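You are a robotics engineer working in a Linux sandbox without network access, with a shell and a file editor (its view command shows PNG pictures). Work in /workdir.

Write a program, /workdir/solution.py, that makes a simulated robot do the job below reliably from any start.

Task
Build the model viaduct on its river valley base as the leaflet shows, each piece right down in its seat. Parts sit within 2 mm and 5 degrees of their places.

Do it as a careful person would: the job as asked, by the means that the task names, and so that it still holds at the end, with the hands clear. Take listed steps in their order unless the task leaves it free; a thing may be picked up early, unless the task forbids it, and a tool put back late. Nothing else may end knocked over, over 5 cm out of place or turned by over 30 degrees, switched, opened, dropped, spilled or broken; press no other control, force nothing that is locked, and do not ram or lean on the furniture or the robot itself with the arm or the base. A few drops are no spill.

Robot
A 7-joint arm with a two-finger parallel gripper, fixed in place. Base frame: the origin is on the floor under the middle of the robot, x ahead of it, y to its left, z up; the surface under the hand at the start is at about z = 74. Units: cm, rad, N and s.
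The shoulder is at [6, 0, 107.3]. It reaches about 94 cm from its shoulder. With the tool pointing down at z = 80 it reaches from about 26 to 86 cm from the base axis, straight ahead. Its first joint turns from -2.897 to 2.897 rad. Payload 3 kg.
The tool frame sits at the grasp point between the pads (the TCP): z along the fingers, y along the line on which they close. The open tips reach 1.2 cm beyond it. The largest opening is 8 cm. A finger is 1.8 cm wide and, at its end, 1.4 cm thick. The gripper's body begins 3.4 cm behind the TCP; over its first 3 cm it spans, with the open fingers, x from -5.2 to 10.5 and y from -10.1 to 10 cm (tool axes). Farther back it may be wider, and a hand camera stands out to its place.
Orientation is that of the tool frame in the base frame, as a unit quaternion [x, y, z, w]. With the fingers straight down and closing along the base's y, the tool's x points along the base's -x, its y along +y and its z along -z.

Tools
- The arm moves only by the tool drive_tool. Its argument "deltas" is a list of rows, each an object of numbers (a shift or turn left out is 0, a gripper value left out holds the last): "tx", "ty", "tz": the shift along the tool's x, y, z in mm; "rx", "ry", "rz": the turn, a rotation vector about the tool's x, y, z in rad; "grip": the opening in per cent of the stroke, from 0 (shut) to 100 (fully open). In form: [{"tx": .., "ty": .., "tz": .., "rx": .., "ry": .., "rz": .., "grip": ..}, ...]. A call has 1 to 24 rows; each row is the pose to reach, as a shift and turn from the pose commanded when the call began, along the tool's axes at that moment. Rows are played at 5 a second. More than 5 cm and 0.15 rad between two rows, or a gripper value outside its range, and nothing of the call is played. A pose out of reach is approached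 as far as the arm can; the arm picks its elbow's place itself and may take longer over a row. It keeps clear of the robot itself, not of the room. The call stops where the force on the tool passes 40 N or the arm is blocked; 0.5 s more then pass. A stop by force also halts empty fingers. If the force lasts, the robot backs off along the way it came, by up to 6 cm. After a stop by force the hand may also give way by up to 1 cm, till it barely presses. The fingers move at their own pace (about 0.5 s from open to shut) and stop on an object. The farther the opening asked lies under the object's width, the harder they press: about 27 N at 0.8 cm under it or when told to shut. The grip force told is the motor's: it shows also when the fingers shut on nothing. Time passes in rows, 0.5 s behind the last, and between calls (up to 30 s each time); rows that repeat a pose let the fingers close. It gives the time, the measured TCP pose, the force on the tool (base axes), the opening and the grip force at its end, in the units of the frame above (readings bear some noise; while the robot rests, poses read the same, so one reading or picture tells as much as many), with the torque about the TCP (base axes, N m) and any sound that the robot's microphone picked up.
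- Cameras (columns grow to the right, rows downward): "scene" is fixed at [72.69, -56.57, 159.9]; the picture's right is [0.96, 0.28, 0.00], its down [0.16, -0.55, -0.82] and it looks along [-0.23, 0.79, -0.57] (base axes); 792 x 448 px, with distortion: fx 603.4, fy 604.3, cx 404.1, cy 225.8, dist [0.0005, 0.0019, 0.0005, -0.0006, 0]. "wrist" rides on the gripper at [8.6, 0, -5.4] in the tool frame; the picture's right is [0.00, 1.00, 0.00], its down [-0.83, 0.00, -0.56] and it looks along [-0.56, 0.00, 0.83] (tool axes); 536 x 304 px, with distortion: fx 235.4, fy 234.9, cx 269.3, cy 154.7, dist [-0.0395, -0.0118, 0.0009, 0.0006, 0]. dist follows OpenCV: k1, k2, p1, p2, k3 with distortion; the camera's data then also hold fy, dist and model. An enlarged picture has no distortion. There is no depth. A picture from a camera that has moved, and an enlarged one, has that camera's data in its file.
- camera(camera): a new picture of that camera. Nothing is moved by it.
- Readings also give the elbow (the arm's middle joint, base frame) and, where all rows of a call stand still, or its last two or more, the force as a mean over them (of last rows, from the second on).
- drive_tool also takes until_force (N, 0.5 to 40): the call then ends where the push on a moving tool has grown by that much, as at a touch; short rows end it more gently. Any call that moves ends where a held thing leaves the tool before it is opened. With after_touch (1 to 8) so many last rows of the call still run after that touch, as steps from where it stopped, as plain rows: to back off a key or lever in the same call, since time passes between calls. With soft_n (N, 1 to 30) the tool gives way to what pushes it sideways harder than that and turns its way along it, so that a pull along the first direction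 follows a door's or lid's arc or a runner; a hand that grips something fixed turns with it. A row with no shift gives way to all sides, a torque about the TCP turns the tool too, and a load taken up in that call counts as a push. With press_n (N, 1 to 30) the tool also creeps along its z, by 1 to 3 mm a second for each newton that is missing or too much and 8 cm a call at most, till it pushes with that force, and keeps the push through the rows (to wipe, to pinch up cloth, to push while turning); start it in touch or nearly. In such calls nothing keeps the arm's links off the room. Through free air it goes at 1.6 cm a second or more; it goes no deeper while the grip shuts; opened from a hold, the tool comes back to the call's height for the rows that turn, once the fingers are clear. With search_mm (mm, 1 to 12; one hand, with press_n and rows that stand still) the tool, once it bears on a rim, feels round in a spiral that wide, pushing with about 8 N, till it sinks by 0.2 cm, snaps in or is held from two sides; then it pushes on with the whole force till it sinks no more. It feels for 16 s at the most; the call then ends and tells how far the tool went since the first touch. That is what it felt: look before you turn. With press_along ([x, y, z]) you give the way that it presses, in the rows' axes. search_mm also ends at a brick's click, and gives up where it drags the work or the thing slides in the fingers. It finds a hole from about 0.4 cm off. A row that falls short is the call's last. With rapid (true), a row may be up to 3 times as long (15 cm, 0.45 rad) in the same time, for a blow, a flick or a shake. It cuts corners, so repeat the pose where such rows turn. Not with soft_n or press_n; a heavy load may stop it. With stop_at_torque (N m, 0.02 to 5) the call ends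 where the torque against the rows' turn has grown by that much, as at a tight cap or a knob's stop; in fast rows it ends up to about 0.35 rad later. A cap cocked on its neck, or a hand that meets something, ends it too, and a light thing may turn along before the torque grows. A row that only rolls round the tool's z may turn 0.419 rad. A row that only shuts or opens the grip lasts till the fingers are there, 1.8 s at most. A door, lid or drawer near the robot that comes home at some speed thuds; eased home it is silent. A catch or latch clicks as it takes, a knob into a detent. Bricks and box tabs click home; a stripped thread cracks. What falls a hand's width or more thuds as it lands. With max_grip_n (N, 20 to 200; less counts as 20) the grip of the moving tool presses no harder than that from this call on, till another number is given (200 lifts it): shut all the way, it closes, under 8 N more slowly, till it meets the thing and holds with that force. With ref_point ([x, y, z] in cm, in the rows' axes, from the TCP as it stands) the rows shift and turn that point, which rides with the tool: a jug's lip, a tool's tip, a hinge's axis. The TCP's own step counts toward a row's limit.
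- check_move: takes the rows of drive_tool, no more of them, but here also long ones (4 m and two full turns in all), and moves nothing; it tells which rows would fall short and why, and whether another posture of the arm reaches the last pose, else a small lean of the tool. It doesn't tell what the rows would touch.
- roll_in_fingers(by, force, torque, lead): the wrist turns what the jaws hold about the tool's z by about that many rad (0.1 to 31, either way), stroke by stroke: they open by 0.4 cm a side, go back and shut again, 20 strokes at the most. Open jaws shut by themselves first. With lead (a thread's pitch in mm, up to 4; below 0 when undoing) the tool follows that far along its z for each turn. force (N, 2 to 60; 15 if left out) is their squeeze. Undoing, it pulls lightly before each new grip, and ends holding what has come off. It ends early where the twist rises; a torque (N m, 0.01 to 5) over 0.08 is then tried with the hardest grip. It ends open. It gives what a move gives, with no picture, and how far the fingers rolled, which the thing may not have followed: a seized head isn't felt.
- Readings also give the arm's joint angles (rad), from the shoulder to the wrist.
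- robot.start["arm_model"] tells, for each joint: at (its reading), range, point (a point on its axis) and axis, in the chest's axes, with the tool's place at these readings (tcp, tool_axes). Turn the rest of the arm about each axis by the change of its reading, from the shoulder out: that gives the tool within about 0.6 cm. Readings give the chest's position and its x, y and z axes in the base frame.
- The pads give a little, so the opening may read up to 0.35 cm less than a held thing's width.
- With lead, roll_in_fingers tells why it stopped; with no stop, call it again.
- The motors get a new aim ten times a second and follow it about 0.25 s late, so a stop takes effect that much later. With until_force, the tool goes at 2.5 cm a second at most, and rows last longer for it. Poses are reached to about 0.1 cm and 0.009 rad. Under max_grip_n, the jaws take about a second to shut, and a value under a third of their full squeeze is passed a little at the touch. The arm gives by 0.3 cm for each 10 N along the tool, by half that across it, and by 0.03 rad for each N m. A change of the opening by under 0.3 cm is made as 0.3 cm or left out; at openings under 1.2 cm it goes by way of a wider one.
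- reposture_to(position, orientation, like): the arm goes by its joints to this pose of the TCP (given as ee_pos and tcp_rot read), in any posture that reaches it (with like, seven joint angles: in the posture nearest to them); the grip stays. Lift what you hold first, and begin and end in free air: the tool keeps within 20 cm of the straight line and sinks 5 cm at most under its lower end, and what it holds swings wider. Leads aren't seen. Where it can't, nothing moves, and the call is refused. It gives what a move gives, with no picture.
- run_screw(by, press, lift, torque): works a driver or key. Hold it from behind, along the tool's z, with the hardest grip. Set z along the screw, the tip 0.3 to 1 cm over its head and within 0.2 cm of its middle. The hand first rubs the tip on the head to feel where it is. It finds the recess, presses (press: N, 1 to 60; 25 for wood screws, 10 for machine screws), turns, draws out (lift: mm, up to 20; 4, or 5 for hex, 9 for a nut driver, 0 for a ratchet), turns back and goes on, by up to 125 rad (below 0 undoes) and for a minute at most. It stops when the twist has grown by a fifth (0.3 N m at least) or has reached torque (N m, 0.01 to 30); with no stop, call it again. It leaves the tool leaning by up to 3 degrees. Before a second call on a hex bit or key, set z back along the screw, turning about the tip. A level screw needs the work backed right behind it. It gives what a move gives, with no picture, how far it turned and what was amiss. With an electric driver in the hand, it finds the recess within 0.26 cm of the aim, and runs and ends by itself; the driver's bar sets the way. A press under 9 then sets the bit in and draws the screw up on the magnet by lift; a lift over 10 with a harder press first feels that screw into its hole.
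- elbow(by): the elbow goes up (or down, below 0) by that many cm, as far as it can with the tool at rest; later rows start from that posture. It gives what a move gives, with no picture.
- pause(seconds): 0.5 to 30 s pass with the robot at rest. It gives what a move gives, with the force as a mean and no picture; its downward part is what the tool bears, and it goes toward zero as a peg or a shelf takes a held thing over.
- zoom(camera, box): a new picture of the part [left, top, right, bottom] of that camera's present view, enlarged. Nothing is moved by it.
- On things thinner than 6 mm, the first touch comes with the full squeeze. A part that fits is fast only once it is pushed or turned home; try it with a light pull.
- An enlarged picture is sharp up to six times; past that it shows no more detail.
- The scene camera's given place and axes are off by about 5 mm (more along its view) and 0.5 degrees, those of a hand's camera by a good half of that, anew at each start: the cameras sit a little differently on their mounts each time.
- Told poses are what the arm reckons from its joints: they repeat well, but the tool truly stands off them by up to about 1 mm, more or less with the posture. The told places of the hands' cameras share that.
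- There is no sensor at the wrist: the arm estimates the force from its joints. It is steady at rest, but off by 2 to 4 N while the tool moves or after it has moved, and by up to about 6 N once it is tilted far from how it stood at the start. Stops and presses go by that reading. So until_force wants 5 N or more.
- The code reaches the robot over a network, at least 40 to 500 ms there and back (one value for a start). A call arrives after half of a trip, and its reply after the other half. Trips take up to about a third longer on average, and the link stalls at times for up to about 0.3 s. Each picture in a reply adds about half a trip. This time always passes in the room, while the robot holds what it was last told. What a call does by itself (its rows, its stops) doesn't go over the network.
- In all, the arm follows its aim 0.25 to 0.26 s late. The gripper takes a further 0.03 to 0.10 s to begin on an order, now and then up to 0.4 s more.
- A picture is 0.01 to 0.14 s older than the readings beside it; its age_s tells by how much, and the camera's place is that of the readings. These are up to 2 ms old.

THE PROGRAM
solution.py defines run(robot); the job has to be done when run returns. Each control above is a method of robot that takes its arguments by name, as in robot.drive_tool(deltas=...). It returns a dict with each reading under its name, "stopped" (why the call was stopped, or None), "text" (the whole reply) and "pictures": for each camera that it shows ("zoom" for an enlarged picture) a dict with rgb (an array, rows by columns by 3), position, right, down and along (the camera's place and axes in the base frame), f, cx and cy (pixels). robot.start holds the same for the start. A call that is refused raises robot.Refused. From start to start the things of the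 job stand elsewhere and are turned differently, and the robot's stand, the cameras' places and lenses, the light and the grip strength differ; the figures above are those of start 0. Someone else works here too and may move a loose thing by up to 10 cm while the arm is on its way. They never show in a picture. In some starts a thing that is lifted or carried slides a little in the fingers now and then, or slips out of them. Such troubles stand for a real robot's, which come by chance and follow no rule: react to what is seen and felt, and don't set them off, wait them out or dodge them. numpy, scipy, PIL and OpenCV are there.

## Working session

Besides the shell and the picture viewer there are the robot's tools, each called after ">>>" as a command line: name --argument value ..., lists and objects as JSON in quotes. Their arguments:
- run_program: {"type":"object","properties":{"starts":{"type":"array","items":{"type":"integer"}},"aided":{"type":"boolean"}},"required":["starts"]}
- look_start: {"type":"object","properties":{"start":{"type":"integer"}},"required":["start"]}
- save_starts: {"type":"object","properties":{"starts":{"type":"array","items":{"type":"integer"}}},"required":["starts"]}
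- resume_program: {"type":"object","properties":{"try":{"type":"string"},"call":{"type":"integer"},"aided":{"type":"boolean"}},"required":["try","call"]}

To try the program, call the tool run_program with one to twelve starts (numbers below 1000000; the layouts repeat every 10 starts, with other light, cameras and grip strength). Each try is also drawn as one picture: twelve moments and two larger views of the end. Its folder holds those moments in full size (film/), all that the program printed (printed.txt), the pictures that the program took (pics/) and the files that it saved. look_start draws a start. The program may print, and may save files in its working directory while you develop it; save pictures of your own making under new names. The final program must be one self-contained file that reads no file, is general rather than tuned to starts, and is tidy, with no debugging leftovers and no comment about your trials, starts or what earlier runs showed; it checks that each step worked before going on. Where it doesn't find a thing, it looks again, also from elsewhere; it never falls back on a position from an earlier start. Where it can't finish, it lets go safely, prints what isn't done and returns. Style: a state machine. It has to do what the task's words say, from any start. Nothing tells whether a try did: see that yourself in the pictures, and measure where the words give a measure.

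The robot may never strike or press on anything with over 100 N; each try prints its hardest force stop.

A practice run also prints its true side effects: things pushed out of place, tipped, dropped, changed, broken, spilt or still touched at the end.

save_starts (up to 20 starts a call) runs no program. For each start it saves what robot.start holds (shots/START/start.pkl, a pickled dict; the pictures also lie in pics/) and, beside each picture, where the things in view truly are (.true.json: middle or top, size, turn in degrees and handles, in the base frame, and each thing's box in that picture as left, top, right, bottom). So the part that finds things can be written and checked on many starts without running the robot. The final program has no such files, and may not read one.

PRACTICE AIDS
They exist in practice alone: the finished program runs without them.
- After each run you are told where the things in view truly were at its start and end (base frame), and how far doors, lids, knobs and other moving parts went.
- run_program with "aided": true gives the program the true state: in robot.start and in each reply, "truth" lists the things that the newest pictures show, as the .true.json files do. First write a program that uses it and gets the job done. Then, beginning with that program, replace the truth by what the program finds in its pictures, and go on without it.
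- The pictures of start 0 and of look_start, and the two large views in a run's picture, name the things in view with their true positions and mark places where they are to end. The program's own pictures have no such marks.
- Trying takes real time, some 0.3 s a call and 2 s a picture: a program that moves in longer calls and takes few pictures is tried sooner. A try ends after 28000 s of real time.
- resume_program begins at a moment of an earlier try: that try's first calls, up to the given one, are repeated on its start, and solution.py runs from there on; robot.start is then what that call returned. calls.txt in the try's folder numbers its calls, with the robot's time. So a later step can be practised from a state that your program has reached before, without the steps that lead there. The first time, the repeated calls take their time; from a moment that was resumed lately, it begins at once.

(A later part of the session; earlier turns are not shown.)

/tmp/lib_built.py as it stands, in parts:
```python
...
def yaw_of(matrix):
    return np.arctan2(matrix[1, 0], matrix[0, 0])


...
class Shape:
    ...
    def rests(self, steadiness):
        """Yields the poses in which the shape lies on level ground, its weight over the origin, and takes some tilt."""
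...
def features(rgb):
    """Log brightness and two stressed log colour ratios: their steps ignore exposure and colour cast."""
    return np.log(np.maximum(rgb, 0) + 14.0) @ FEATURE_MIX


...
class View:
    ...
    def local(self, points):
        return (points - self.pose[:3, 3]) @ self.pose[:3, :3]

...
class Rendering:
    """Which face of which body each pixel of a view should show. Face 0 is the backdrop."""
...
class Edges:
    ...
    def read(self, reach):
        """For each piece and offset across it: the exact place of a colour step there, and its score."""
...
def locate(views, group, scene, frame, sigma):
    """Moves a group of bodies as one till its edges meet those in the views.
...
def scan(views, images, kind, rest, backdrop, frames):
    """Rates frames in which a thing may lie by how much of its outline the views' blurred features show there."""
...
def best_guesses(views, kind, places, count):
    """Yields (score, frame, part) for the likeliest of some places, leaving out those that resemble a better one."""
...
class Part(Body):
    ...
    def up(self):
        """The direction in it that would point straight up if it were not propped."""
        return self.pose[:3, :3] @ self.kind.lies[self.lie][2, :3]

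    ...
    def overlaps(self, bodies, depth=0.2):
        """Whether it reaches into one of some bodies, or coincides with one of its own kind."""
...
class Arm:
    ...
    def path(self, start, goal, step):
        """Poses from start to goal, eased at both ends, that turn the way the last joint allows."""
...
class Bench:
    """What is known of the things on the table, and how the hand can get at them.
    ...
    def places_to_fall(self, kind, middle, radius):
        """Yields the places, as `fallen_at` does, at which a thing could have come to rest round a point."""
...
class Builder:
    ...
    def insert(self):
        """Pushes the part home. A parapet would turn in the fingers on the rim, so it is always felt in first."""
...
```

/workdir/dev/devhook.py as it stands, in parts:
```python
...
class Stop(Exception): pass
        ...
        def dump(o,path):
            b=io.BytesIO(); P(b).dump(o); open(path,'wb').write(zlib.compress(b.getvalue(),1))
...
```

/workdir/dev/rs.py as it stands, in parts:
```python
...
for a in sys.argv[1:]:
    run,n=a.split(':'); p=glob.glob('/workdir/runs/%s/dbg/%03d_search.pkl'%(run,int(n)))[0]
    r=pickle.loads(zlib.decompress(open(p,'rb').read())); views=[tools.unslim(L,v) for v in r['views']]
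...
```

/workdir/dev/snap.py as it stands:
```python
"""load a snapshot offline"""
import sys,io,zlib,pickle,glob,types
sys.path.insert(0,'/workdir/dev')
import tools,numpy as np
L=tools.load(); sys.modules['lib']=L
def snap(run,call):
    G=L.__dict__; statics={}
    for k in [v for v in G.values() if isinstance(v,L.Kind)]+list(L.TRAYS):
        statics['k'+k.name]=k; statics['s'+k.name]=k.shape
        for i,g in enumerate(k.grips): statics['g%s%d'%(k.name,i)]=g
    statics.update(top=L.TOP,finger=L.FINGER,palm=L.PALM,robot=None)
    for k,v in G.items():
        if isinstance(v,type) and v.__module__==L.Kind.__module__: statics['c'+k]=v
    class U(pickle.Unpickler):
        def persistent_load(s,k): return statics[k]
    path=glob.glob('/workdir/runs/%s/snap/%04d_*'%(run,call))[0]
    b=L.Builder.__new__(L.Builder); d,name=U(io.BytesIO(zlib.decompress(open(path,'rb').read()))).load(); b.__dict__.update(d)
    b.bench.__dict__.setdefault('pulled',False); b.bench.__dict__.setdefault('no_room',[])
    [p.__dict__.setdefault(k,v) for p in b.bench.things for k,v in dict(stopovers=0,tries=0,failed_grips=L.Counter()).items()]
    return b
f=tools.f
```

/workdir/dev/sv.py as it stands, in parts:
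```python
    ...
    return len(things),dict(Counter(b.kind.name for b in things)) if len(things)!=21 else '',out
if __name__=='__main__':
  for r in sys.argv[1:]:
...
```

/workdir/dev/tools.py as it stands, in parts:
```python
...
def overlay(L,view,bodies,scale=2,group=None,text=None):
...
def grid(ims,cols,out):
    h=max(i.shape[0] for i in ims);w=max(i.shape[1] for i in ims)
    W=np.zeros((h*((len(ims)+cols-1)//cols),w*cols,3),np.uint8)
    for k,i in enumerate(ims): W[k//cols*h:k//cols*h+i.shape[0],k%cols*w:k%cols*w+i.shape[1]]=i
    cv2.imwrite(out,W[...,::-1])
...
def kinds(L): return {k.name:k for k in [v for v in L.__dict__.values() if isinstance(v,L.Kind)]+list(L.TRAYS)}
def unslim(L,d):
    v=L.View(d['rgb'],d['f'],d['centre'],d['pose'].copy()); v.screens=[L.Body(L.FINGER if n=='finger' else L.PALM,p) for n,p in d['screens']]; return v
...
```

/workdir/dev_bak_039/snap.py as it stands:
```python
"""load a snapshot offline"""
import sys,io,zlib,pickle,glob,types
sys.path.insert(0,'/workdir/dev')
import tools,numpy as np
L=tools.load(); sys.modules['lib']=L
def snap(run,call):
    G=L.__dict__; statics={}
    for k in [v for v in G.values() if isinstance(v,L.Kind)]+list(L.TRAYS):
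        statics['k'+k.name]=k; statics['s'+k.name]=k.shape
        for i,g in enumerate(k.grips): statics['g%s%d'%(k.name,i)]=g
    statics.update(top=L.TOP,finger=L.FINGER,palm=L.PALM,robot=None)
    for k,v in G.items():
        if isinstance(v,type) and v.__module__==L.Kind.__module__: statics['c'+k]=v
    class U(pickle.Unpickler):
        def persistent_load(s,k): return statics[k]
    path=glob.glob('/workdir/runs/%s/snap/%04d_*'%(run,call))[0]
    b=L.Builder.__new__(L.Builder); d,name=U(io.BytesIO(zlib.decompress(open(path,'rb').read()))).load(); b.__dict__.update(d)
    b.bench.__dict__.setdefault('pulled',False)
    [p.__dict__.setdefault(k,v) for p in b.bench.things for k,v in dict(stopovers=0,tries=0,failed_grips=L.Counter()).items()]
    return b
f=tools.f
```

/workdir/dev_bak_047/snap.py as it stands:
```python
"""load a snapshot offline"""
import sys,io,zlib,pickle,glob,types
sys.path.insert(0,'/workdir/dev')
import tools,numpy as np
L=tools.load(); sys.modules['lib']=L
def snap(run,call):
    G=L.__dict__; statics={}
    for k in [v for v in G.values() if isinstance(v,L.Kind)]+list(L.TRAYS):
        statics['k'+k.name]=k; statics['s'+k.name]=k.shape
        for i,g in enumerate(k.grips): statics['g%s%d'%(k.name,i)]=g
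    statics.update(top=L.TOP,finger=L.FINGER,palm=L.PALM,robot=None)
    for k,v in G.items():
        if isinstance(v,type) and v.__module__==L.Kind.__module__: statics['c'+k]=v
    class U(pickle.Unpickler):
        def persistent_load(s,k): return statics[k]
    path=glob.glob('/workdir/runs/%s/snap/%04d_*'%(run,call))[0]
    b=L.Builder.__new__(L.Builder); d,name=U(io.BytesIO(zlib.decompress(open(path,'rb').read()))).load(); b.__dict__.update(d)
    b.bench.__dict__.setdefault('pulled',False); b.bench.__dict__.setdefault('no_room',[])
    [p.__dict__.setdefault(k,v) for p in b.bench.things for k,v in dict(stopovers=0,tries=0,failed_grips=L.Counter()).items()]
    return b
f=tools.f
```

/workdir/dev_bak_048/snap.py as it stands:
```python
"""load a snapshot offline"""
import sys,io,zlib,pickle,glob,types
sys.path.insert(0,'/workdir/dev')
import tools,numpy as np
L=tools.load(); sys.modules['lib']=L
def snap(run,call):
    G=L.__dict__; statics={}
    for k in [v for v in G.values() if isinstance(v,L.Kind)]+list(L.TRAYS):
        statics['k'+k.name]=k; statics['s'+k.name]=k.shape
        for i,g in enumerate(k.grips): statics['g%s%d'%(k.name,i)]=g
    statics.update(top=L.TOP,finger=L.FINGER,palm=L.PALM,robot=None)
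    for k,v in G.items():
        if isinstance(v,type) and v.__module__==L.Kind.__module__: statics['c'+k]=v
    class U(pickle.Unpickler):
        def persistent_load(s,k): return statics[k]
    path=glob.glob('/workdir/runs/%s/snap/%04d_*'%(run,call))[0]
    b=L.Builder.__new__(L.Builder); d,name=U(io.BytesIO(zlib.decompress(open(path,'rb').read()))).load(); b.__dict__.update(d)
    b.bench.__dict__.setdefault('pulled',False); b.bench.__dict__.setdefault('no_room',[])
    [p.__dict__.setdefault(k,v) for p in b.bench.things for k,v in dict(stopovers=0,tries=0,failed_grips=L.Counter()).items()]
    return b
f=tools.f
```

View /tmp/w.png

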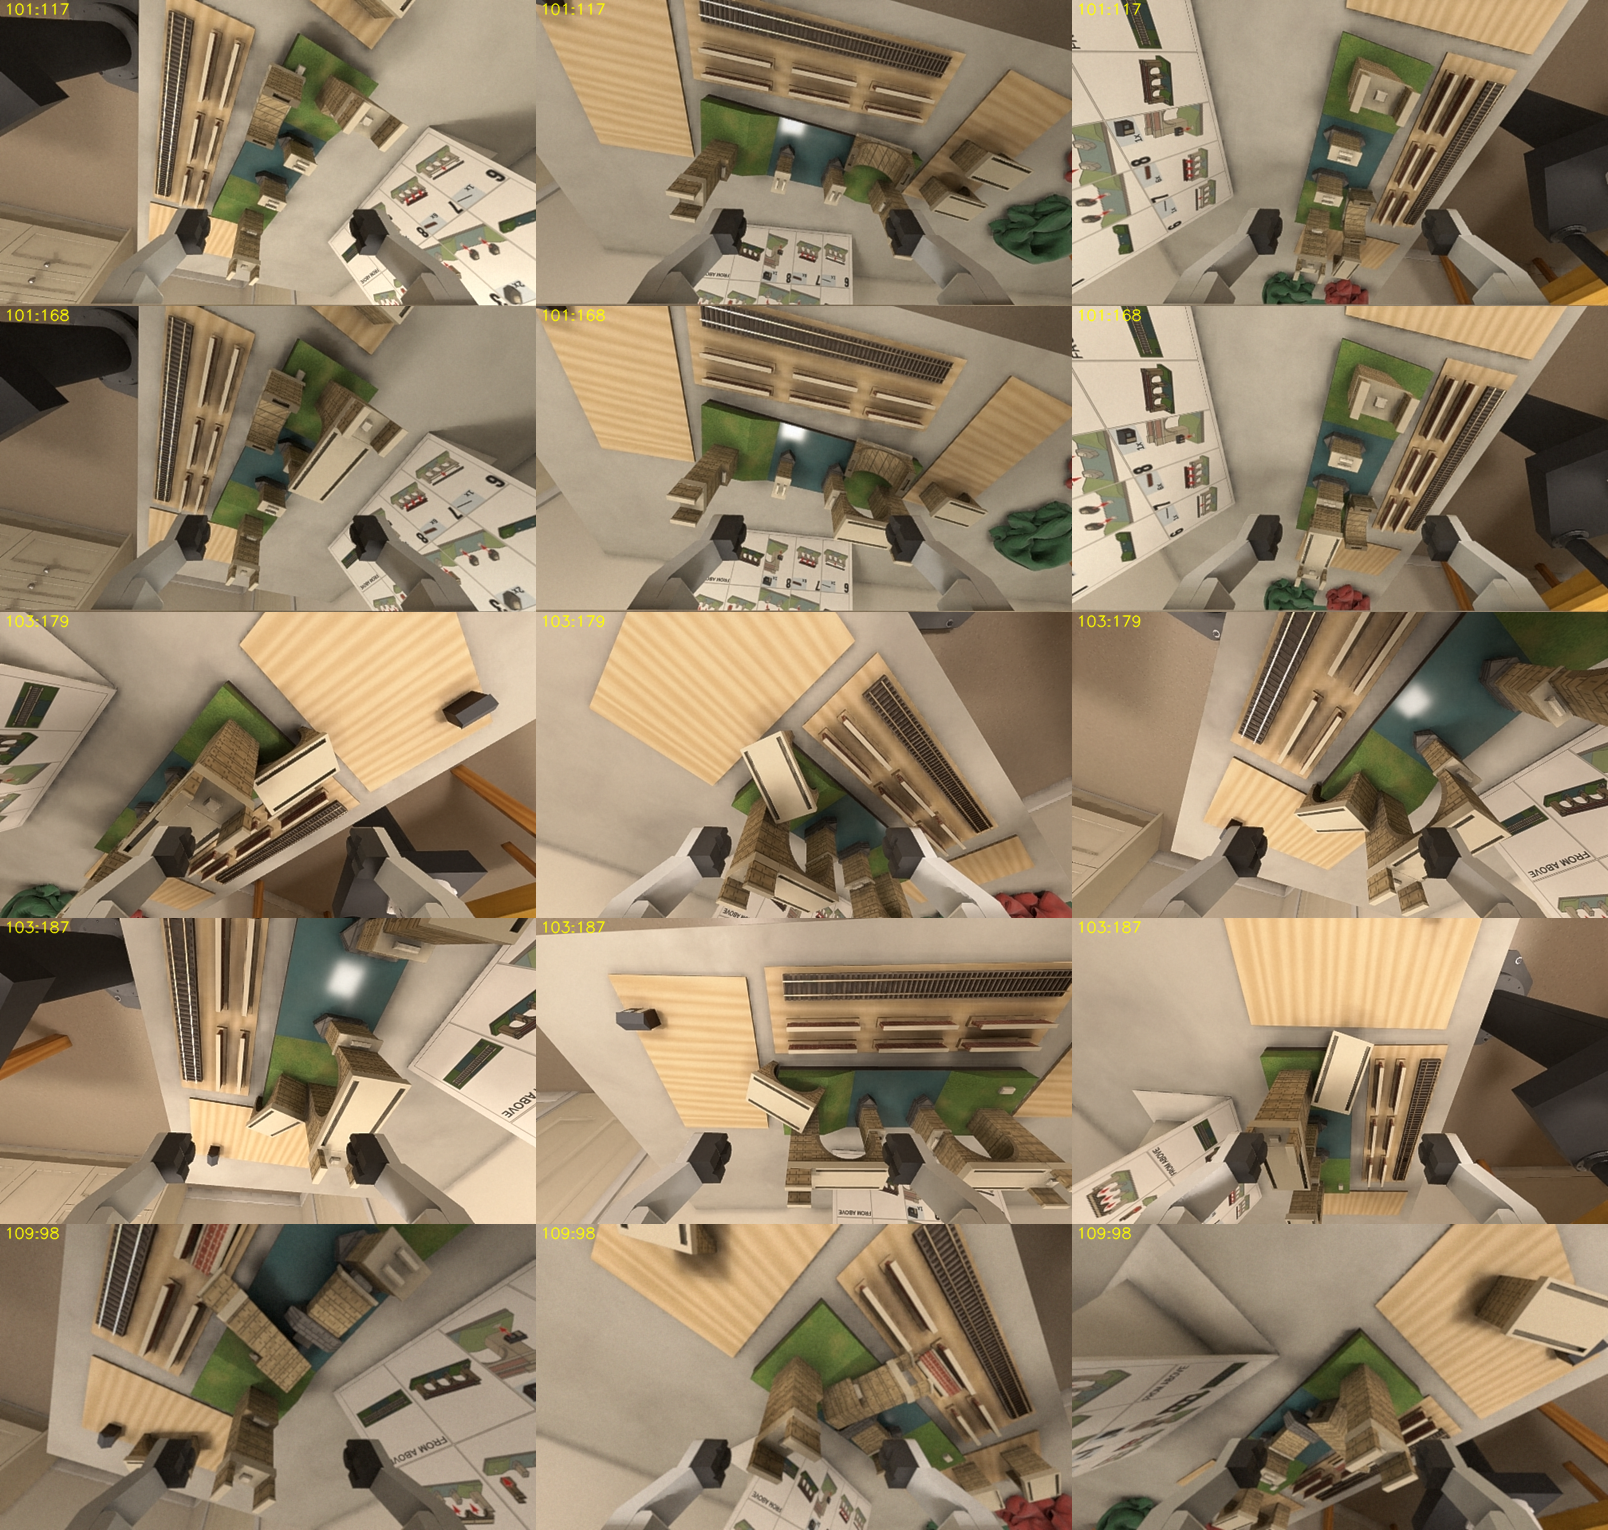

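```bash
cd /workdir; cat > /tmp/d.py <<'E'
import sys,glob,time,pickle,zlib; sys.path.insert(0,'/workdir/dev')
from snap import *
K=tools.kinds(L)
def load(run,n):
    p=glob.glob('/workdir/runs/%s/dbg/%03d_search.pkl'%(run,int(n)))[0]
    r=pickle.loads(zlib.decompress(open(p,'rb').read())); views=[tools.unslim(L,v) for v in r['views']]
    scene=[L.Part(K[n],p) for n,p,g in r['scene'] if not g]; kind=K[r['kind']]
    B=L.Bench(None); B.base=scene[0]; B.trays=[s for s in scene if s.kind in L.TRAYS]; i=scene.index(B.trays[0]); B.built=dict(enumerate(scene[1:i])); B.loose=scene[i+len(B.trays):]
    return views,scene,kind,B,r['ground']
if __name__=='__main__':
    run,n=sys.argv[1].split(':'); c=np.array(eval(sys.argv[2]),float)
    views,scene,kind,B,g=load(run,n); t=time.time(); res=[]
    for k,(score,frame,part) in enumerate(L.best_guesses(views,kind,B.places_to_fall(kind,np.r_[c[:2],75],4),1)):
        if k>24: break
        ov=part.overlaps(scene,0.6); p0=part.middle; t0=np.degrees(np.arccos(min(1,part.up[2]))); y0=np.degrees(L.yaw_of(frame))
        slack=.6*kind.grain; tilt=.05
        sigma = np.array([max(slack, kind.shape.radius / 14), slack, 0.04 + 3 * tilt, tilt, tilt, 0.7 * kind.turn_grain])
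        q=L.locate(views,[part],scene,frame,sigma); q2=L.locate(views,[part],scene,frame,sigma); q3=L.locate(views,[part],scene,frame,sigma/2.5)
        print(k,'%.2f'%score,f(p0,1),'lie',part.lie,'tilt %.0f yaw %.0f'%(t0,y0),'OV' if ov else '  ','-> q %.2f %.2f %.2f'%(q,q2,q3),f(part.middle,1),'tilt %.0f'%np.degrees(np.arccos(min(1,part.up[2]))),'OV' if part.overlaps(scene) else '')
        res.append((q3,part))
    best=max(res,key=lambda e:e[0])[1]
    tools.grid([tools.overlay(L,v,scene+[best],1,[best],'') for v in views],2,'/tmp/w.png')
E
python3 /tmp/d.py 048_start103:179 54.5,40
```

```text
0 0.36 [54.5 39.8 79.3] lie 0 tilt 21 yaw 114    -> q 0.45 0.64 0.63 [54.5 40.1 79.1] tilt 22 
1 0.25 [56.9 39.2 79.9] lie 0 tilt 14 yaw 70    -> q 0.07 0.07 0.09 [56.9 39.4 79.9] tilt 12 
2 0.24 [54.2 38.7 80.4] lie 0 tilt 7 yaw 105    -> q 0.27 0.28 0.30 [54.5 38.7 80.0] tilt 5 OV
3 0.23 [51.4 39.1 80.9] lie 0 tilt 0 yaw 44    -> q 0.11 0.10 0.10 [52.0 39.5 80.8] tilt 1 
4 0.22 [50.6 35.8 82.4] lie 1 tilt 21 yaw 178    -> q 0.11 0.12 0.12 [50.3 35.6 82.5] tilt 23 
5 0.22 [51.2 34.8 81.6] lie 1 tilt 30 yaw -160    -> q 0.19 0.18 0.18 [51.6 35.0 81.8] tilt 30 
6 0.22 [51.6 36.5 79.4] lie 0 tilt 23 yaw 102    -> q 0.06 0.09 0.09 [51.1 37.1 79.6] tilt 23 
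7 0.22 [54.9 40.5 79.3] lie 0 tilt 21 yaw 136    -> q 0.19 0.20 0.20 [54.5 40.3 79.3] tilt 24 
8 0.21 [54.5 36.4 77.9] lie 0 tilt 0 yaw 9    -> q 0.10 0.12 0.13 [53.6 36.2 77.7] tilt 1 
9 0.21 [52.2 38.2 80.9] lie 0 tilt 0 yaw 22    -> q 0.07 0.08 0.07 [52.5 38.4 80.8] tilt 1 
10 0.21 [54.4 38.2 79.3] lie 0 tilt 23 yaw -1    -> q 0.13 0.14 0.13 [54.2 38.0 79.3] tilt 23 
11 0.21 [52.8 37.6 79.3] lie 0 tilt 21 yaw 149    -> q 0.11 0.10 0.11 [53.1 37.5 79.2] tilt 25 
12 0.21 [55.8 40.9 79.7] lie 0 tilt 26 yaw 108 OV -> q 0.27 0.28 0.31 [55.5 40.5 79.3] tilt 31 OV
13 0.21 [51.4 39.0 80.3] lie 0 tilt 20 yaw 68    -> q 0.12 0.13 0.11 [51.6 39.0 80.3] tilt 22 
14 0.21 [51.8 36.2 79.5] lie 0 tilt 21 yaw 70    -> q 0.06 0.06 0.06 [52.0 35.8 79.4] tilt 22 
15 0.20 [53.6 38.0 79.2] lie 0 tilt 20 yaw 174    -> q 0.11 0.12 0.13 [54.7 37.7 79.0] tilt 23 
16 0.20 [54.1 36.1 79.3] lie 0 tilt 23 yaw 51    -> q 0.07 0.09 0.09 [54.8 36.9 79.6] tilt 20 
17 0.20 [50.9 36.4 82.3] lie 1 tilt 26 yaw 114    -> q 0.12 0.12 0.12 [51.3 35.8 82.2] tilt 26 
18 0.20 [52.0 37.5 79.9] lie 0 tilt 30 yaw 81    -> q 0.07 0.10 0.10 [52.0 38.9 80.7] tilt 25 
19 0.20 [51.0 39.2 79.9] lie 0 tilt 14 yaw 97    -> q 0.08 0.08 0.09 [50.9 38.7 79.8] tilt 16 
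20 0.19 [49.6 38.4 79.7] lie 2 tilt 20 yaw 95    -> q 0.14 0.14 0.14 [49.3 38.4 79.6] tilt 21 
21 0.19 [51.5 36.4 82.2] lie 1 tilt 29 yaw 62    -> q 0.14 0.14 0.15 [52.0 36.7 82.4] tilt 27 
22 0.19 [55.2 39.2 79.8] lie 0 tilt 26 yaw 99    -> q 0.23 0.27 0.24 [55.4 39.8 79.7] tilt 20 OV
23 0.19 [50.8 34.9 81.8] lie 1 tilt 21 yaw -129    -> q 0.11 0.13 0.13 [50.8 35.1 81.7] tilt 21 
24 0.19 [54.1 39.7 79.3] lie 0 tilt 21 yaw 92    -> q 0.18 0.18 0.19 [54.1 40.0 79.4] tilt 22 
```

```bash
cd /workdir; cat > /tmp/d2.py <<'E'
import sys; sys.path.insert(0,'/tmp')
from d import *
from itertools import islice
for a in sys.argv[1:]:
    run,n=a.split(':'); views,scene,kind,B,g=load(run,n); t=time.time()
    gs=list(islice((x for x in L.best_guesses(views,kind,B.places_to_fall(kind,*g),1) if not x[2].overlaps(scene,.6)),21)); print(a,'%.0fs'%(time.time()-t))
    slack=.6*kind.grain; tilt=.05
    sigma = np.array([max(slack, kind.shape.radius / 14), slack, 0.04 + 3 * tilt, tilt, tilt, 0.7 * kind.turn_grain]); out=[]
    for k,(score,frame,part) in enumerate(gs):
        q=L.locate(views,[part],scene,frame,sigma); p=part.pose; o=part.overlaps(scene)
        qa=L.locate(views,[part],scene,frame,sigma/2.5); part.pose=p
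        q2=L.locate(views,[part],scene,frame,sigma); q3=L.locate(views,[part],scene,frame,sigma/2.5)
        out.append((q3,'  %d %.2f q %.2f%s (old %.2f) %.2f %.2f %s lie %d tilt %.0f %s'%(k,score,q,' OV' if o else '',qa,q2,q3,f(part.middle,1),part.lie,np.degrees(np.arccos(min(1,part.up[2]))),'OV' if part.overlaps(scene) else '')))
    for q,s in sorted(out)[::-1][:3]: print(s,flush=True)
E
python3 /tmp/d2.py 048_start103:179 048_start103:187; python3 /tmp/d.py 048_start101:117 32,63 | sort -k15 -r | head -30 | cut -c1-110
```

```text
048_start103:179 28s
  6 0.44 q 0.24 (old 0.23) 0.27 0.30 [47.1 36.5 80.5] lie 3 tilt 1 
  19 0.41 q 0.30 (old 0.27) 0.24 0.26 [47.3 33.0 79.7] lie 3 tilt 23 
  13 0.42 q 0.26 (old 0.27) 0.26 0.26 [45.9 35.3 80.0] lie 3 tilt 28 OV
048_start103:187 42s
  1 0.57 q 0.23 (old 0.26) 0.27 0.27 [44.3 39.2 80.7] lie 3 tilt 2 
  3 0.54 q 0.18 (old 0.21) 0.27 0.26 [47.7 35.9 80.7] lie 3 tilt 6 
  4 0.52 q 0.20 (old 0.28) 0.26 0.25 [44.0 39.4 80.7] lie 3 tilt 2 
2 0.24 [31.2 64.2 80.8] lie 3 tilt 14 yaw -44    -> q 0.72 0.75 0.74 [32.2 63.0 80.3] tilt 19 
0 0.31 [32.4 63.0 80.3] lie 3 tilt 21 yaw 133    -> q 0.74 0.74 0.74 [32.1 63.0 80.3] tilt 19 
6 0.22 [30.8 64.7 81.0] lie 3 tilt 14 yaw 133    -> q 0.35 0.73 0.75 [32.1 63.0 80.3] tilt 19 
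1 0.30 [32.6 62.9 80.4] lie 3 tilt 14 yaw -44    -> q 0.73 0.71 0.72 [32.1 63.0 80.2] tilt 18 
8 0.21 [32.8 59.2 81.3] lie 1 tilt 30 yaw 40    -> q 0.24 0.25 0.24 [33.0 59.3 81.5] tilt 31 
3 0.22 [30.7 62.5 79.2] lie 2 tilt 26 yaw -46    -> q 0.18 0.17 0.19 [31.2 62.6 79.4] tilt 25 
20 0.20 [31.6 59.8 79.7] lie 3 tilt 16 yaw -152    -> q 0.16 0.15 0.16 [31.8 59.9 79.8] tilt 15 
9 0.21 [32.1 59.4 81.1] lie 1 tilt 30 yaw 20    -> q 0.14 0.14 0.14 [32.0 59.4 81.3] tilt 29 
5 0.22 [30.1 61.9 79.3] lie 0 tilt 29 yaw 101    -> q 0.11 0.14 0.12 [30.5 62.3 79.5] tilt 30 
21 0.20 [27.9 62.3 79.9] lie 0 tilt 26 yaw 15    -> q 0.09 0.12 0.10 [28.5 62.9 80.2] tilt 23 
22 0.20 [31.9 59.8 79.1] lie 0 tilt 30 yaw 42    -> q 0.10 0.11 0.11 [31.6 59.5 79.0] tilt 30 
13 0.20 [30.1 60.4 80.3] lie 0 tilt 7 yaw 18    -> q 0.11 0.11 0.11 [30.8 60.7 80.2] tilt 9 
11 0.20 [30.6 60.1 80.3] lie 3 tilt 16 yaw -168    -> q 0.14 0.11 0.10 [29.8 60.1 80.5] tilt 14 
12 0.20 [28.2 62.3 80.4] lie 0 tilt 16 yaw 76    -> q 0.07 0.10 0.08 [28.7 62.8 80.6] tilt 15 
23 0.19 [28.5 59.9 77.9] lie 0 tilt 21 yaw 136    -> q 0.10 0.09 0.10 [28.4 59.8 77.8] tilt 22 
4 0.22 [29.4 61.1 79.4] lie 0 tilt 30 yaw 138    -> q 0.09 0.09 0.09 [29.4 61.4 79.4] tilt 28 
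7 0.21 [29.8 61.7 78.8] lie 0 tilt 10 yaw 175    -> q 0.08 0.09 0.07 [30.0 61.7 78.9] tilt 11 
16 0.20 [31.6 59.3 81.2] lie 1 tilt 29 yaw -13    -> q 0.11 0.08 0.11 [31.6 59.4 81.1] tilt 29 
10 0.20 [31.1 60.0 80.2] lie 3 tilt 16 yaw 10    -> q 0.07 0.08 0.08 [31.2 60.1 80.1] tilt 16 
24 0.19 [32.0 58.6 79.6] lie 0 tilt 14 yaw 92    -> q 0.08 0.08 0.07 [32.2 58.5 79.6] tilt 15 
19 0.20 [29.8 61.3 79.4] lie 0 tilt 14 yaw 4    -> q 0.09 0.08 0.07 [30.1 61.1 79.4] tilt 15 
14 0.20 [30.2 60.4 80.8] lie 0 tilt 16 yaw 96    -> q 0.08 0.08 0.06 [30.2 60.6 80.8] tilt 16 
17 0.20 [27.7 61.7 79.0] lie 0 tilt 26 yaw 121    -> q 0.07 0.07 0.08 [27.5 61.9 79.1] tilt 26 
15 0.20 [32.4 59.7 79.5] lie 0 tilt 30 yaw 64    -> q 0.05 0.06 0.04 [32.3 59.4 79.5] tilt 30 
18 0.20 [31.3 60.0 79.3] lie 0 tilt 21 yaw 101    -> q 0.05 0.05 0.07 [31.2 60.3 79.4] tilt 20 
```

```bash
cd /workdir; cat > /tmp/lst.py <<'E'
import sys,glob,pickle,zlib,os,numpy as np
for p in sorted(glob.glob('/workdir/runs/04[08]*/dbg/*_search.pkl')):
    r=pickle.loads(zlib.decompress(open(p,'rb').read()))
    was=[np.round(x[1][:3,3],0).tolist() for x in r['scene'] if x[2]]
    print(p.split('/')[3]+':'+p.split('/')[-1][:3],r['kind'][:8],len(r['views']),r['ground'][1] if not isinstance(r['ground'],dict) else '?',was)
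E
python3 /tmp/lst.py > /tmp/lst.txt; wc -l /tmp/lst.txt; grep -v "\[\]" /tmp/lst.txt | tr '\n' ';' | cut -c1-6000
```

```text
138 /tmp/lst.txt
040_start100:035 pier foo 4 ? [[37.0, 60.0, 76.0]];040_start100:277 parapet 4 ? [[46.0, 39.0, 76.0]];040_start101:158 track 4 ? [[30.0, 30.0, 74.0]];040_start101:202 track 4 ? [[30.0, 30.0, 74.0]];040_start101:259 track 3 ? [[40.0, 20.0, 74.0]];040_start102:047 pier 3 ? [[62.0, 29.0, 75.0]];040_start102:106 arch 3 ? [[16.0, 70.0, 74.0]];040_start102:114 arch 3 ? [[16.0, 70.0, 74.0]];040_start102:115 parapet 3 ? [[21.0, 61.0, 76.0]];040_start102:138 parapet 4 ? [[44.0, 37.0, 75.0], [24.0, 58.0, 75.0]];040_start102:211 parapet 3 ? [[45.0, 41.0, 75.0]];040_start102:231 track 4 ? [[30.0, 42.0, 75.0]];040_start104:128 parapet 4 ? [[25.0, 60.0, 75.0]];040_start104:151 parapet 4 ? [[32.0, 47.0, 76.0]];040_start105:015 pier foo 3 ? [[43.0, 56.0, 77.0]];040_start106:145 track 3 ? [[31.0, 45.0, 74.0]];040_start107:029 pier foo 4 ? [[44.0, 48.0, 77.0]];040_start108:035 pier 3 ? [[59.0, 33.0, 75.0]];040_start109:109 arch 3 ? [[61.0, 34.0, 75.0]];040_start109:138 arch 4 ? [[42.0, 81.0, 81.0]];040_start110:144 arch 3 ? [[27.0, 79.0, 74.0]];040_start110:173 parapet 4 ? [[33.0, 47.0, 76.0], [49.0, 66.0, 75.0]];040_start111:041 parapet 4 ? [[36.0, 48.0, 76.0]];048_start100:016 pier foo 3 14 [[45.0, 55.0, 75.0]];048_start100:144 arch 4 22 [[46.0, 44.0, 81.0]];048_start100:160 parapet 3 22 [[43.0, 37.0, 77.0]];048_start101:027 pier foo 3 14 [[55.0, 25.0, 75.0]];048_start102:031 pier foo 3 14 [[50.0, 28.0, 76.0]];048_start103:108 arch 3 14 [[12.0, 70.0, 74.0]];048_start103:148 arch 3 14 [[17.0, 72.0, 77.0]];048_start104:136 arch 3 14 [[25.0, 64.0, 82.0]];048_start105:015 pier foo 3 14 [[43.0, 57.0, 77.0]];048_start106:036 pier 3 14 [[56.0, 35.0, 75.0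]];048_start106:097 arch 3 14 [[14.0, 70.0, 74.0]];048_start106:138 arch 3 22 [[1.0, 68.0, 77.0]];048_start107:018 pier foo 3 14 [[44.0, 46.0, 75.0]];048_start107:118 abutment 3 14 [[67.0, 40.0, 76.0]];048_start108:026 pier foo 3 14 [[56.0, 23.0, 75.0]];048_start108:049 pier 3 14 [[57.0, 36.0, 76.0]];048_start108:069 pier 3 14 [[51.0, 24.0, 76.0]];048_start108:184 arch 4 22 [[13.0, 60.0, 82.0]];048_start108:185 parapet 4 22 [[25.0, 55.0, 76.0]];048_start108:214 arch 3 14 [[11.0, 67.0, 80.0]];048_start109:026 pier foo 3 14 [[56.0, 23.0, 75.0]];048_start109:109 parapet 4 22 [[35.0, 49.0, 76.0]];048_start110:081 abutment 3 14 [[42.0, 69.0, 79.0]];048_start111:088 arch 3 14 [[27.0, 70.0, 76.0]];048_start111:113 arch 3 14 [[22.0, 66.0, 77.0]];048_start111:125 parapet 4 22 [[28.0, 56.0, 76.0]];048_start111:164 parapet 3 14 [[25.0, 57.0, 75.0]];048_start111:194 parapet 3 22 [[25.0, 57.0, 76.0]];048_start111:281 arch 3 22 [[17.0, 63.0, 81.0]];048_start111:296 arch 3 14 [[16.0, 64.0, 81.0]];048_start111:312 parapet 3 22 [[22.0, 54.0, 76.0]];048_start111:353 arch 3 14 [[53.0, 26.0, 80.0]];
```

```bash
cd /workdir; cat > /tmp/ev.py <<'E'
import sys,os; sys.path.insert(0,'/tmp')
from d import *
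import cv2
from itertools import islice
def rated_list(views,kind,places,scene,w,count=1):
    images,rated=[],[]
    for rest, backdrop, frames in places:
        for view in views[len(images):]:
            blur = 0.35 * kind.grain * view.f / np.median(np.linalg.norm(view.local(frames[:, :3, 3]), axis=1))
            R=L.Rendering(view,scene); im=L.features(view.rgb)-w*R.features[R.labels]
            images.append(cv2.GaussianBlur(im.astype(np.float32), (0, 0), max(blur, 0.5)))
        scores = L.scan(views, images, kind, rest, backdrop, frames)
        for _ in range(3 * count + 4):
            best = scores.argmax()
            if scores[best] > 0.12: rated.append((scores[best] + 0.06 * (rest == 0), rest, frames[best].copy()))
            scores[np.linalg.norm(frames[:, :3, 3] - frames[best, :3, 3], axis=1) < 4 * kind.grain] = 0
    return rated
if __name__=='__main__':
  cases=[l.split()[0] for l in open('/tmp/lst.txt') if l.startswith('048') and l.split()[-2 if l.rstrip().endswith(' []') else 0]]
  sel=sys.argv[1:]
  os.makedirs('/tmp/ev',exist_ok=True)
  for a in sel:
    run,n=a.split(':'); views,scene,kind,B,g=load(run,n); out={}
    pl=list(B.places_to_fall(kind,*g)) if g[1]<15 else None
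    for w in (0,0.75):
        t=time.time(); out[w]=rated_list(views,kind,pl or B.places_to_fall(kind,*g),scene,w)
    pickle.dump(out,open('/tmp/ev/%s_%s.pkl'%(run,n),'wb')); print(a,'%.0fs'%(time.time()-t),flush=True); del pl
E
grep 048 /tmp/lst.txt | awk '{print $1,$2,$(NF>6?5:4)}' | head -0; grep 048 /tmp/lst.txt | sed 's/048_start//; s/pier foo/foot/; s/\.0//g' | tr '\n' ';'
```

```text
100:016 foot 3 14 [[45, 55, 75]];100:118 arch 3 14 [];100:144 arch 4 22 [[46, 44, 81]];100:145 parapet 4 22 [];100:160 parapet 3 22 [[43, 37, 77]];100:165 parapet 4 32 [];101:027 foot 3 14 [[55, 25, 75]];101:092 arch 3 14 [];101:101 arch 4 22 [];101:108 arch 3 22 [];101:117 arch 4 32 [];101:147 arch 3 14 [];101:153 arch 4 22 [];101:159 arch 3 22 [];101:168 arch 4 32 [];102:031 foot 3 14 [[50, 28, 76]];103:108 arch 3 14 [[12, 70, 74]];103:148 arch 3 14 [[17, 72, 77]];103:179 arch 3 14 [];103:187 arch 4 22 [];103:192 arch 3 22 [];103:202 arch 4 32 [];104:136 arch 3 14 [[25, 64, 82]];104:137 parapet 3 14 [];104:142 parapet 4 22 [];104:149 parapet 3 22 [];104:155 parapet 4 32 [];105:015 foot 3 14 [[43, 57, 77]];106:036 pier 3 14 [[56, 35, 75]];106:097 arch 3 14 [[14, 70, 74]];106:125 arch 3 14 [];106:133 arch 4 22 [];106:138 arch 3 22 [[1, 68, 77]];107:018 foot 3 14 [[44, 46, 75]];107:118 abutment 3 14 [[67, 40, 76]];108:026 foot 3 14 [[56, 23, 75]];108:049 pier 3 14 [[57, 36, 76]];108:069 pier 3 14 [[51, 24, 76]];108:176 arch 3 14 [];108:177 parapet 3 14 [];108:184 arch 4 22 [[13, 60, 82]];108:185 parapet 4 22 [[25, 55, 76]];108:214 arch 3 14 [[11, 67, 80]];109:026 foot 3 14 [[56, 23, 75]];109:098 abutment 3 14 [];109:108 abutment 4 22 [];109:109 parapet 4 22 [[35, 49, 76]];109:117 abutment 3 22 [];109:124 abutment 4 32 [];110:081 abutment 3 14 [[42, 69, 79]];111:088 arch 3 14 [[27, 70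, 76]];111:113 arch 3 14 [[22, 66, 77]];111:114 parapet 3 14 [];111:125 parapet 4 22 [[28, 56, 76]];111:164 parapet 3 14 [[25, 57, 75]];111:177 parapet 4 22 [];111:194 parapet 3 22 [[25, 57, 76]];111:211 parapet 3 14 [];111:222 parapet 4 22 [];111:264 arch 3 14 [];111:276 arch 4 22 [];111:281 arch 3 22 [[17, 63, 81]];111:296 arch 3 14 [[16, 64, 81]];111:297 parapet 3 14 [];111:304 parapet 4 22 [];111:312 parapet 3 22 [[22, 54, 76]];111:353 arch 3 14 [[53, 26, 80]];
```

```bash
cd /workdir; P=048_start; (OMP_NUM_THREADS=1 python3 /tmp/ev.py ${P}100:118 ${P}101:092 ${P}103:179 ${P}106:125 ${P}108:176 ${P}108:177 ${P}109:098 ${P}111:114 ${P}100:016 ${P}102:031 ${P}105:015 ${P}111:088 > /tmp/ev1.txt 2>&1 &  OMP_NUM_THREADS=1 python3 /tmp/ev.py ${P}111:264 ${P}103:187 ${P}101:101 ${P}107:018 ${P}106:036 ${P}107:118 ${P}110:081 ${P}104:136 ${P}108:214 ${P}104:137 ${P}111:113 > /tmp/ev2.txt 2>&1; wait); cat /tmp/ev1.txt /tmp/ev2.txt | tr '\n' ' '
```

```text
048_start100:118 12s 048_start101:092 14s 048_start103:179 12s 048_start106:125 12s 048_start108:176 11s 048_start108:177 8s 048_start109:098 15s 048_start111:114 9s 048_start100:016 4s 048_start102:031 4s 048_start105:015 5s 048_start111:088 14s 048_start111:264 12s 048_start103:187 39s 048_start101:101 39s 048_start107:018 4s 048_start106:036 4s 048_start107:118 12s 048_start110:081 18s 048_start104:136 14s 048_start108:214 7s 048_start104:137 9s 048_start111:113 11s 
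```

```bash
cd /workdir; cat > /tmp/ev2.py <<'E'
import sys,os; sys.path.insert(0,'/tmp')
from d import *
TR={'100:118':144,'106:125':138,'108:176':184,'108:177':185,'111:114':125,'111:264':281}
MAN={'101':(32.1,63.0,80.3),'103':(54.5,40.1,79.1)}
def order(rated,kind,scene,pen,n=80):
    given=[]; pool=sorted(rated,key=lambda e:-e[0]); out=[]
    sc=np.array([e[0] for e in pool]); P=np.array([e[2][:3,3] for e in pool])
    while len(out)<n and sc.max()>0:
        k=sc.argmax(); score,rest,frame=pool[k]; sc[k]=-9
        if not any(rest == other and np.linalg.norm((frame - better)[:3, 3]) < 4 * kind.grain and frame[:3, 0] @ better[:3, 0] > np.cos(4 * kind.turn_grain) for other, better in given):
            given.append((rest,frame)); part=L.Part(kind,frame@kind.rests[rest])
            if not part.overlaps(scene,.6):
                out.append((score,frame,part)); sc-=pen*(np.linalg.norm(P-frame[:3,3],axis=1)<0.7*kind.shape.radius)
    return out
for p in sorted(glob.glob('/tmp/ev/*.pkl')):
    run,n=os.path.basename(p)[:-4].rsplit('_',1); key=run[-3:]+':'+n
    views,scene,kind,B,g=load(run,n); R=pickle.load(open(p,'rb'))
    r=pickle.loads(zlib.decompress(open('/workdir/runs/%s/dbg/%03d_search.pkl'%(run,TR.get(key,int(n))),'rb').read()))
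    T=[L.Part(kind,x[1]) for x in r['scene'] if x[2]]
    c=T[0].middle if T else MAN.get(run[-3:])
    s='%s %-8s d%s'%(key,kind.name[:8],'%2.0f'%np.linalg.norm((c-g[0])[:2]) if c is not None else ' ?')
    slack=.6*kind.grain; tilt=.05
    sigma = np.array([max(slack, kind.shape.radius / 14), slack, 0.04 + 3 * tilt, tilt, tilt, 0.7 * kind.turn_grain])
    for w in R:
        for pen in (0,0.04):
            o=order(R[w],kind,scene,pen); rank='  -'
            if c is not None:
              for k,(sc,fr,pt) in enumerate(o):
                if np.linalg.norm(pt.middle-c)<2:
                    q=[L.locate(views,[pt],scene,fr,sigma*x) for x in (1,1,.4)]
                    if q[-1]>.45: rank='%3d (%.2f q%.2f %.2f)'%(k,sc,q[0],q[-1]); break
            s+=' | '+(rank if pen==0 else rank[:3])+(' top %.2f'%o[0][0] if pen==0 else '')
        s+=' ||'
    print(s,flush=True)
E
python3 /tmp/ev2.py
```

```text
100:016 pier foo d 4 |   0 (0.86 q0.75 0.71) top 0.86 |   0 || |   0 (0.90 q0.75 0.71) top 0.90 |   0 ||
100:118 arch     d15 |   - top 0.47 |   - || |   - top 0.41 |   - ||
101:092 arch     d 6 |  37 (0.30 q0.77 0.75) top 0.45 |   7 || |  25 (0.26 q0.77 0.75) top 0.33 |   7 ||
101:101 arch     d 6 |   - top 0.51 |  25 || |   - top 0.41 |  31 ||
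102:031 pier foo d 5 |   0 (0.60 q0.55 0.62) top 0.60 |   0 || |   0 (0.59 q0.55 0.62) top 0.59 |   0 ||
103:179 arch     d 4 |  36 (0.38 q0.63 0.63) top 0.50 |  10 || |   4 (0.39 q0.63 0.63) top 0.42 |   2 ||
103:187 arch     d 4 |   - top 0.60 |  22 || |  20 (0.34 q0.78 0.77) top 0.44 |   9 ||
104:136 arch     d12 |   0 (0.52 q0.55 0.70) top 0.52 |   0 || |   0 (0.48 q0.46 0.71) top 0.48 |   0 ||
104:137 parapet  d ? |   - top 0.28 |   - || |   - top 0.26 |   - ||
105:015 pier foo d 3 |   0 (0.77 q0.85 0.86) top 0.77 |   0 || |   0 (0.80 q0.83 0.85) top 0.80 |   0 ||
106:036 pier     d 4 |   0 (0.68 q0.81 0.86) top 0.68 |   0 || |   0 (0.59 q0.80 0.79) top 0.59 |   0 ||
106:125 arch     d33 |   - top 0.48 |   - || |   - top 0.38 |   - ||
107:018 pier foo d 7 |   0 (0.49 q0.67 0.68) top 0.49 |   0 || |   0 (0.54 q0.67 0.68) top 0.54 |   0 ||
107:118 abutment d12 |   0 (0.72 q0.82 0.81) top 0.72 |   0 || |   0 (0.63 q0.78 0.81) top 0.63 |   0 ||
108:176 arch     d17 |   - top 0.47 |   - || |   - top 0.39 |   - ||
108:177 parapet  d16 |   - top 0.34 |   - || |   - top 0.32 |   - ||
108:214 arch     d 0 |   0 (0.74 q0.68 0.73) top 0.74 |   0 || |   0 (0.70 q0.68 0.73) top 0.70 |   0 ||
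109:098 abutment d ? |   - top 0.46 |   - || |   - top 0.44 |   - ||
110:081 abutment d 6 |  11 (0.28 q0.76 0.76) top 0.33 |   2 || |   3 (0.29 q0.76 0.76) top 0.32 |   2 ||
111:088 arch     d 6 |   0 (0.46 q0.92 0.92) top 0.46 |   0 || |   0 (0.42 q0.92 0.92) top 0.42 |   0 ||
111:113 arch     d 9 |   0 (0.52 q0.80 0.80) top 0.52 |   0 || |   0 (0.53 q0.80 0.80) top 0.53 |   0 ||
111:114 parapet  d14 |  61 (0.25 q0.31 0.48) top 0.36 |   - || |  30 (0.23 q0.31 0.48) top 0.35 |   - ||
111:264 arch     d25 |   - top 0.41 |   - || |   - top 0.44 |   - ||
```

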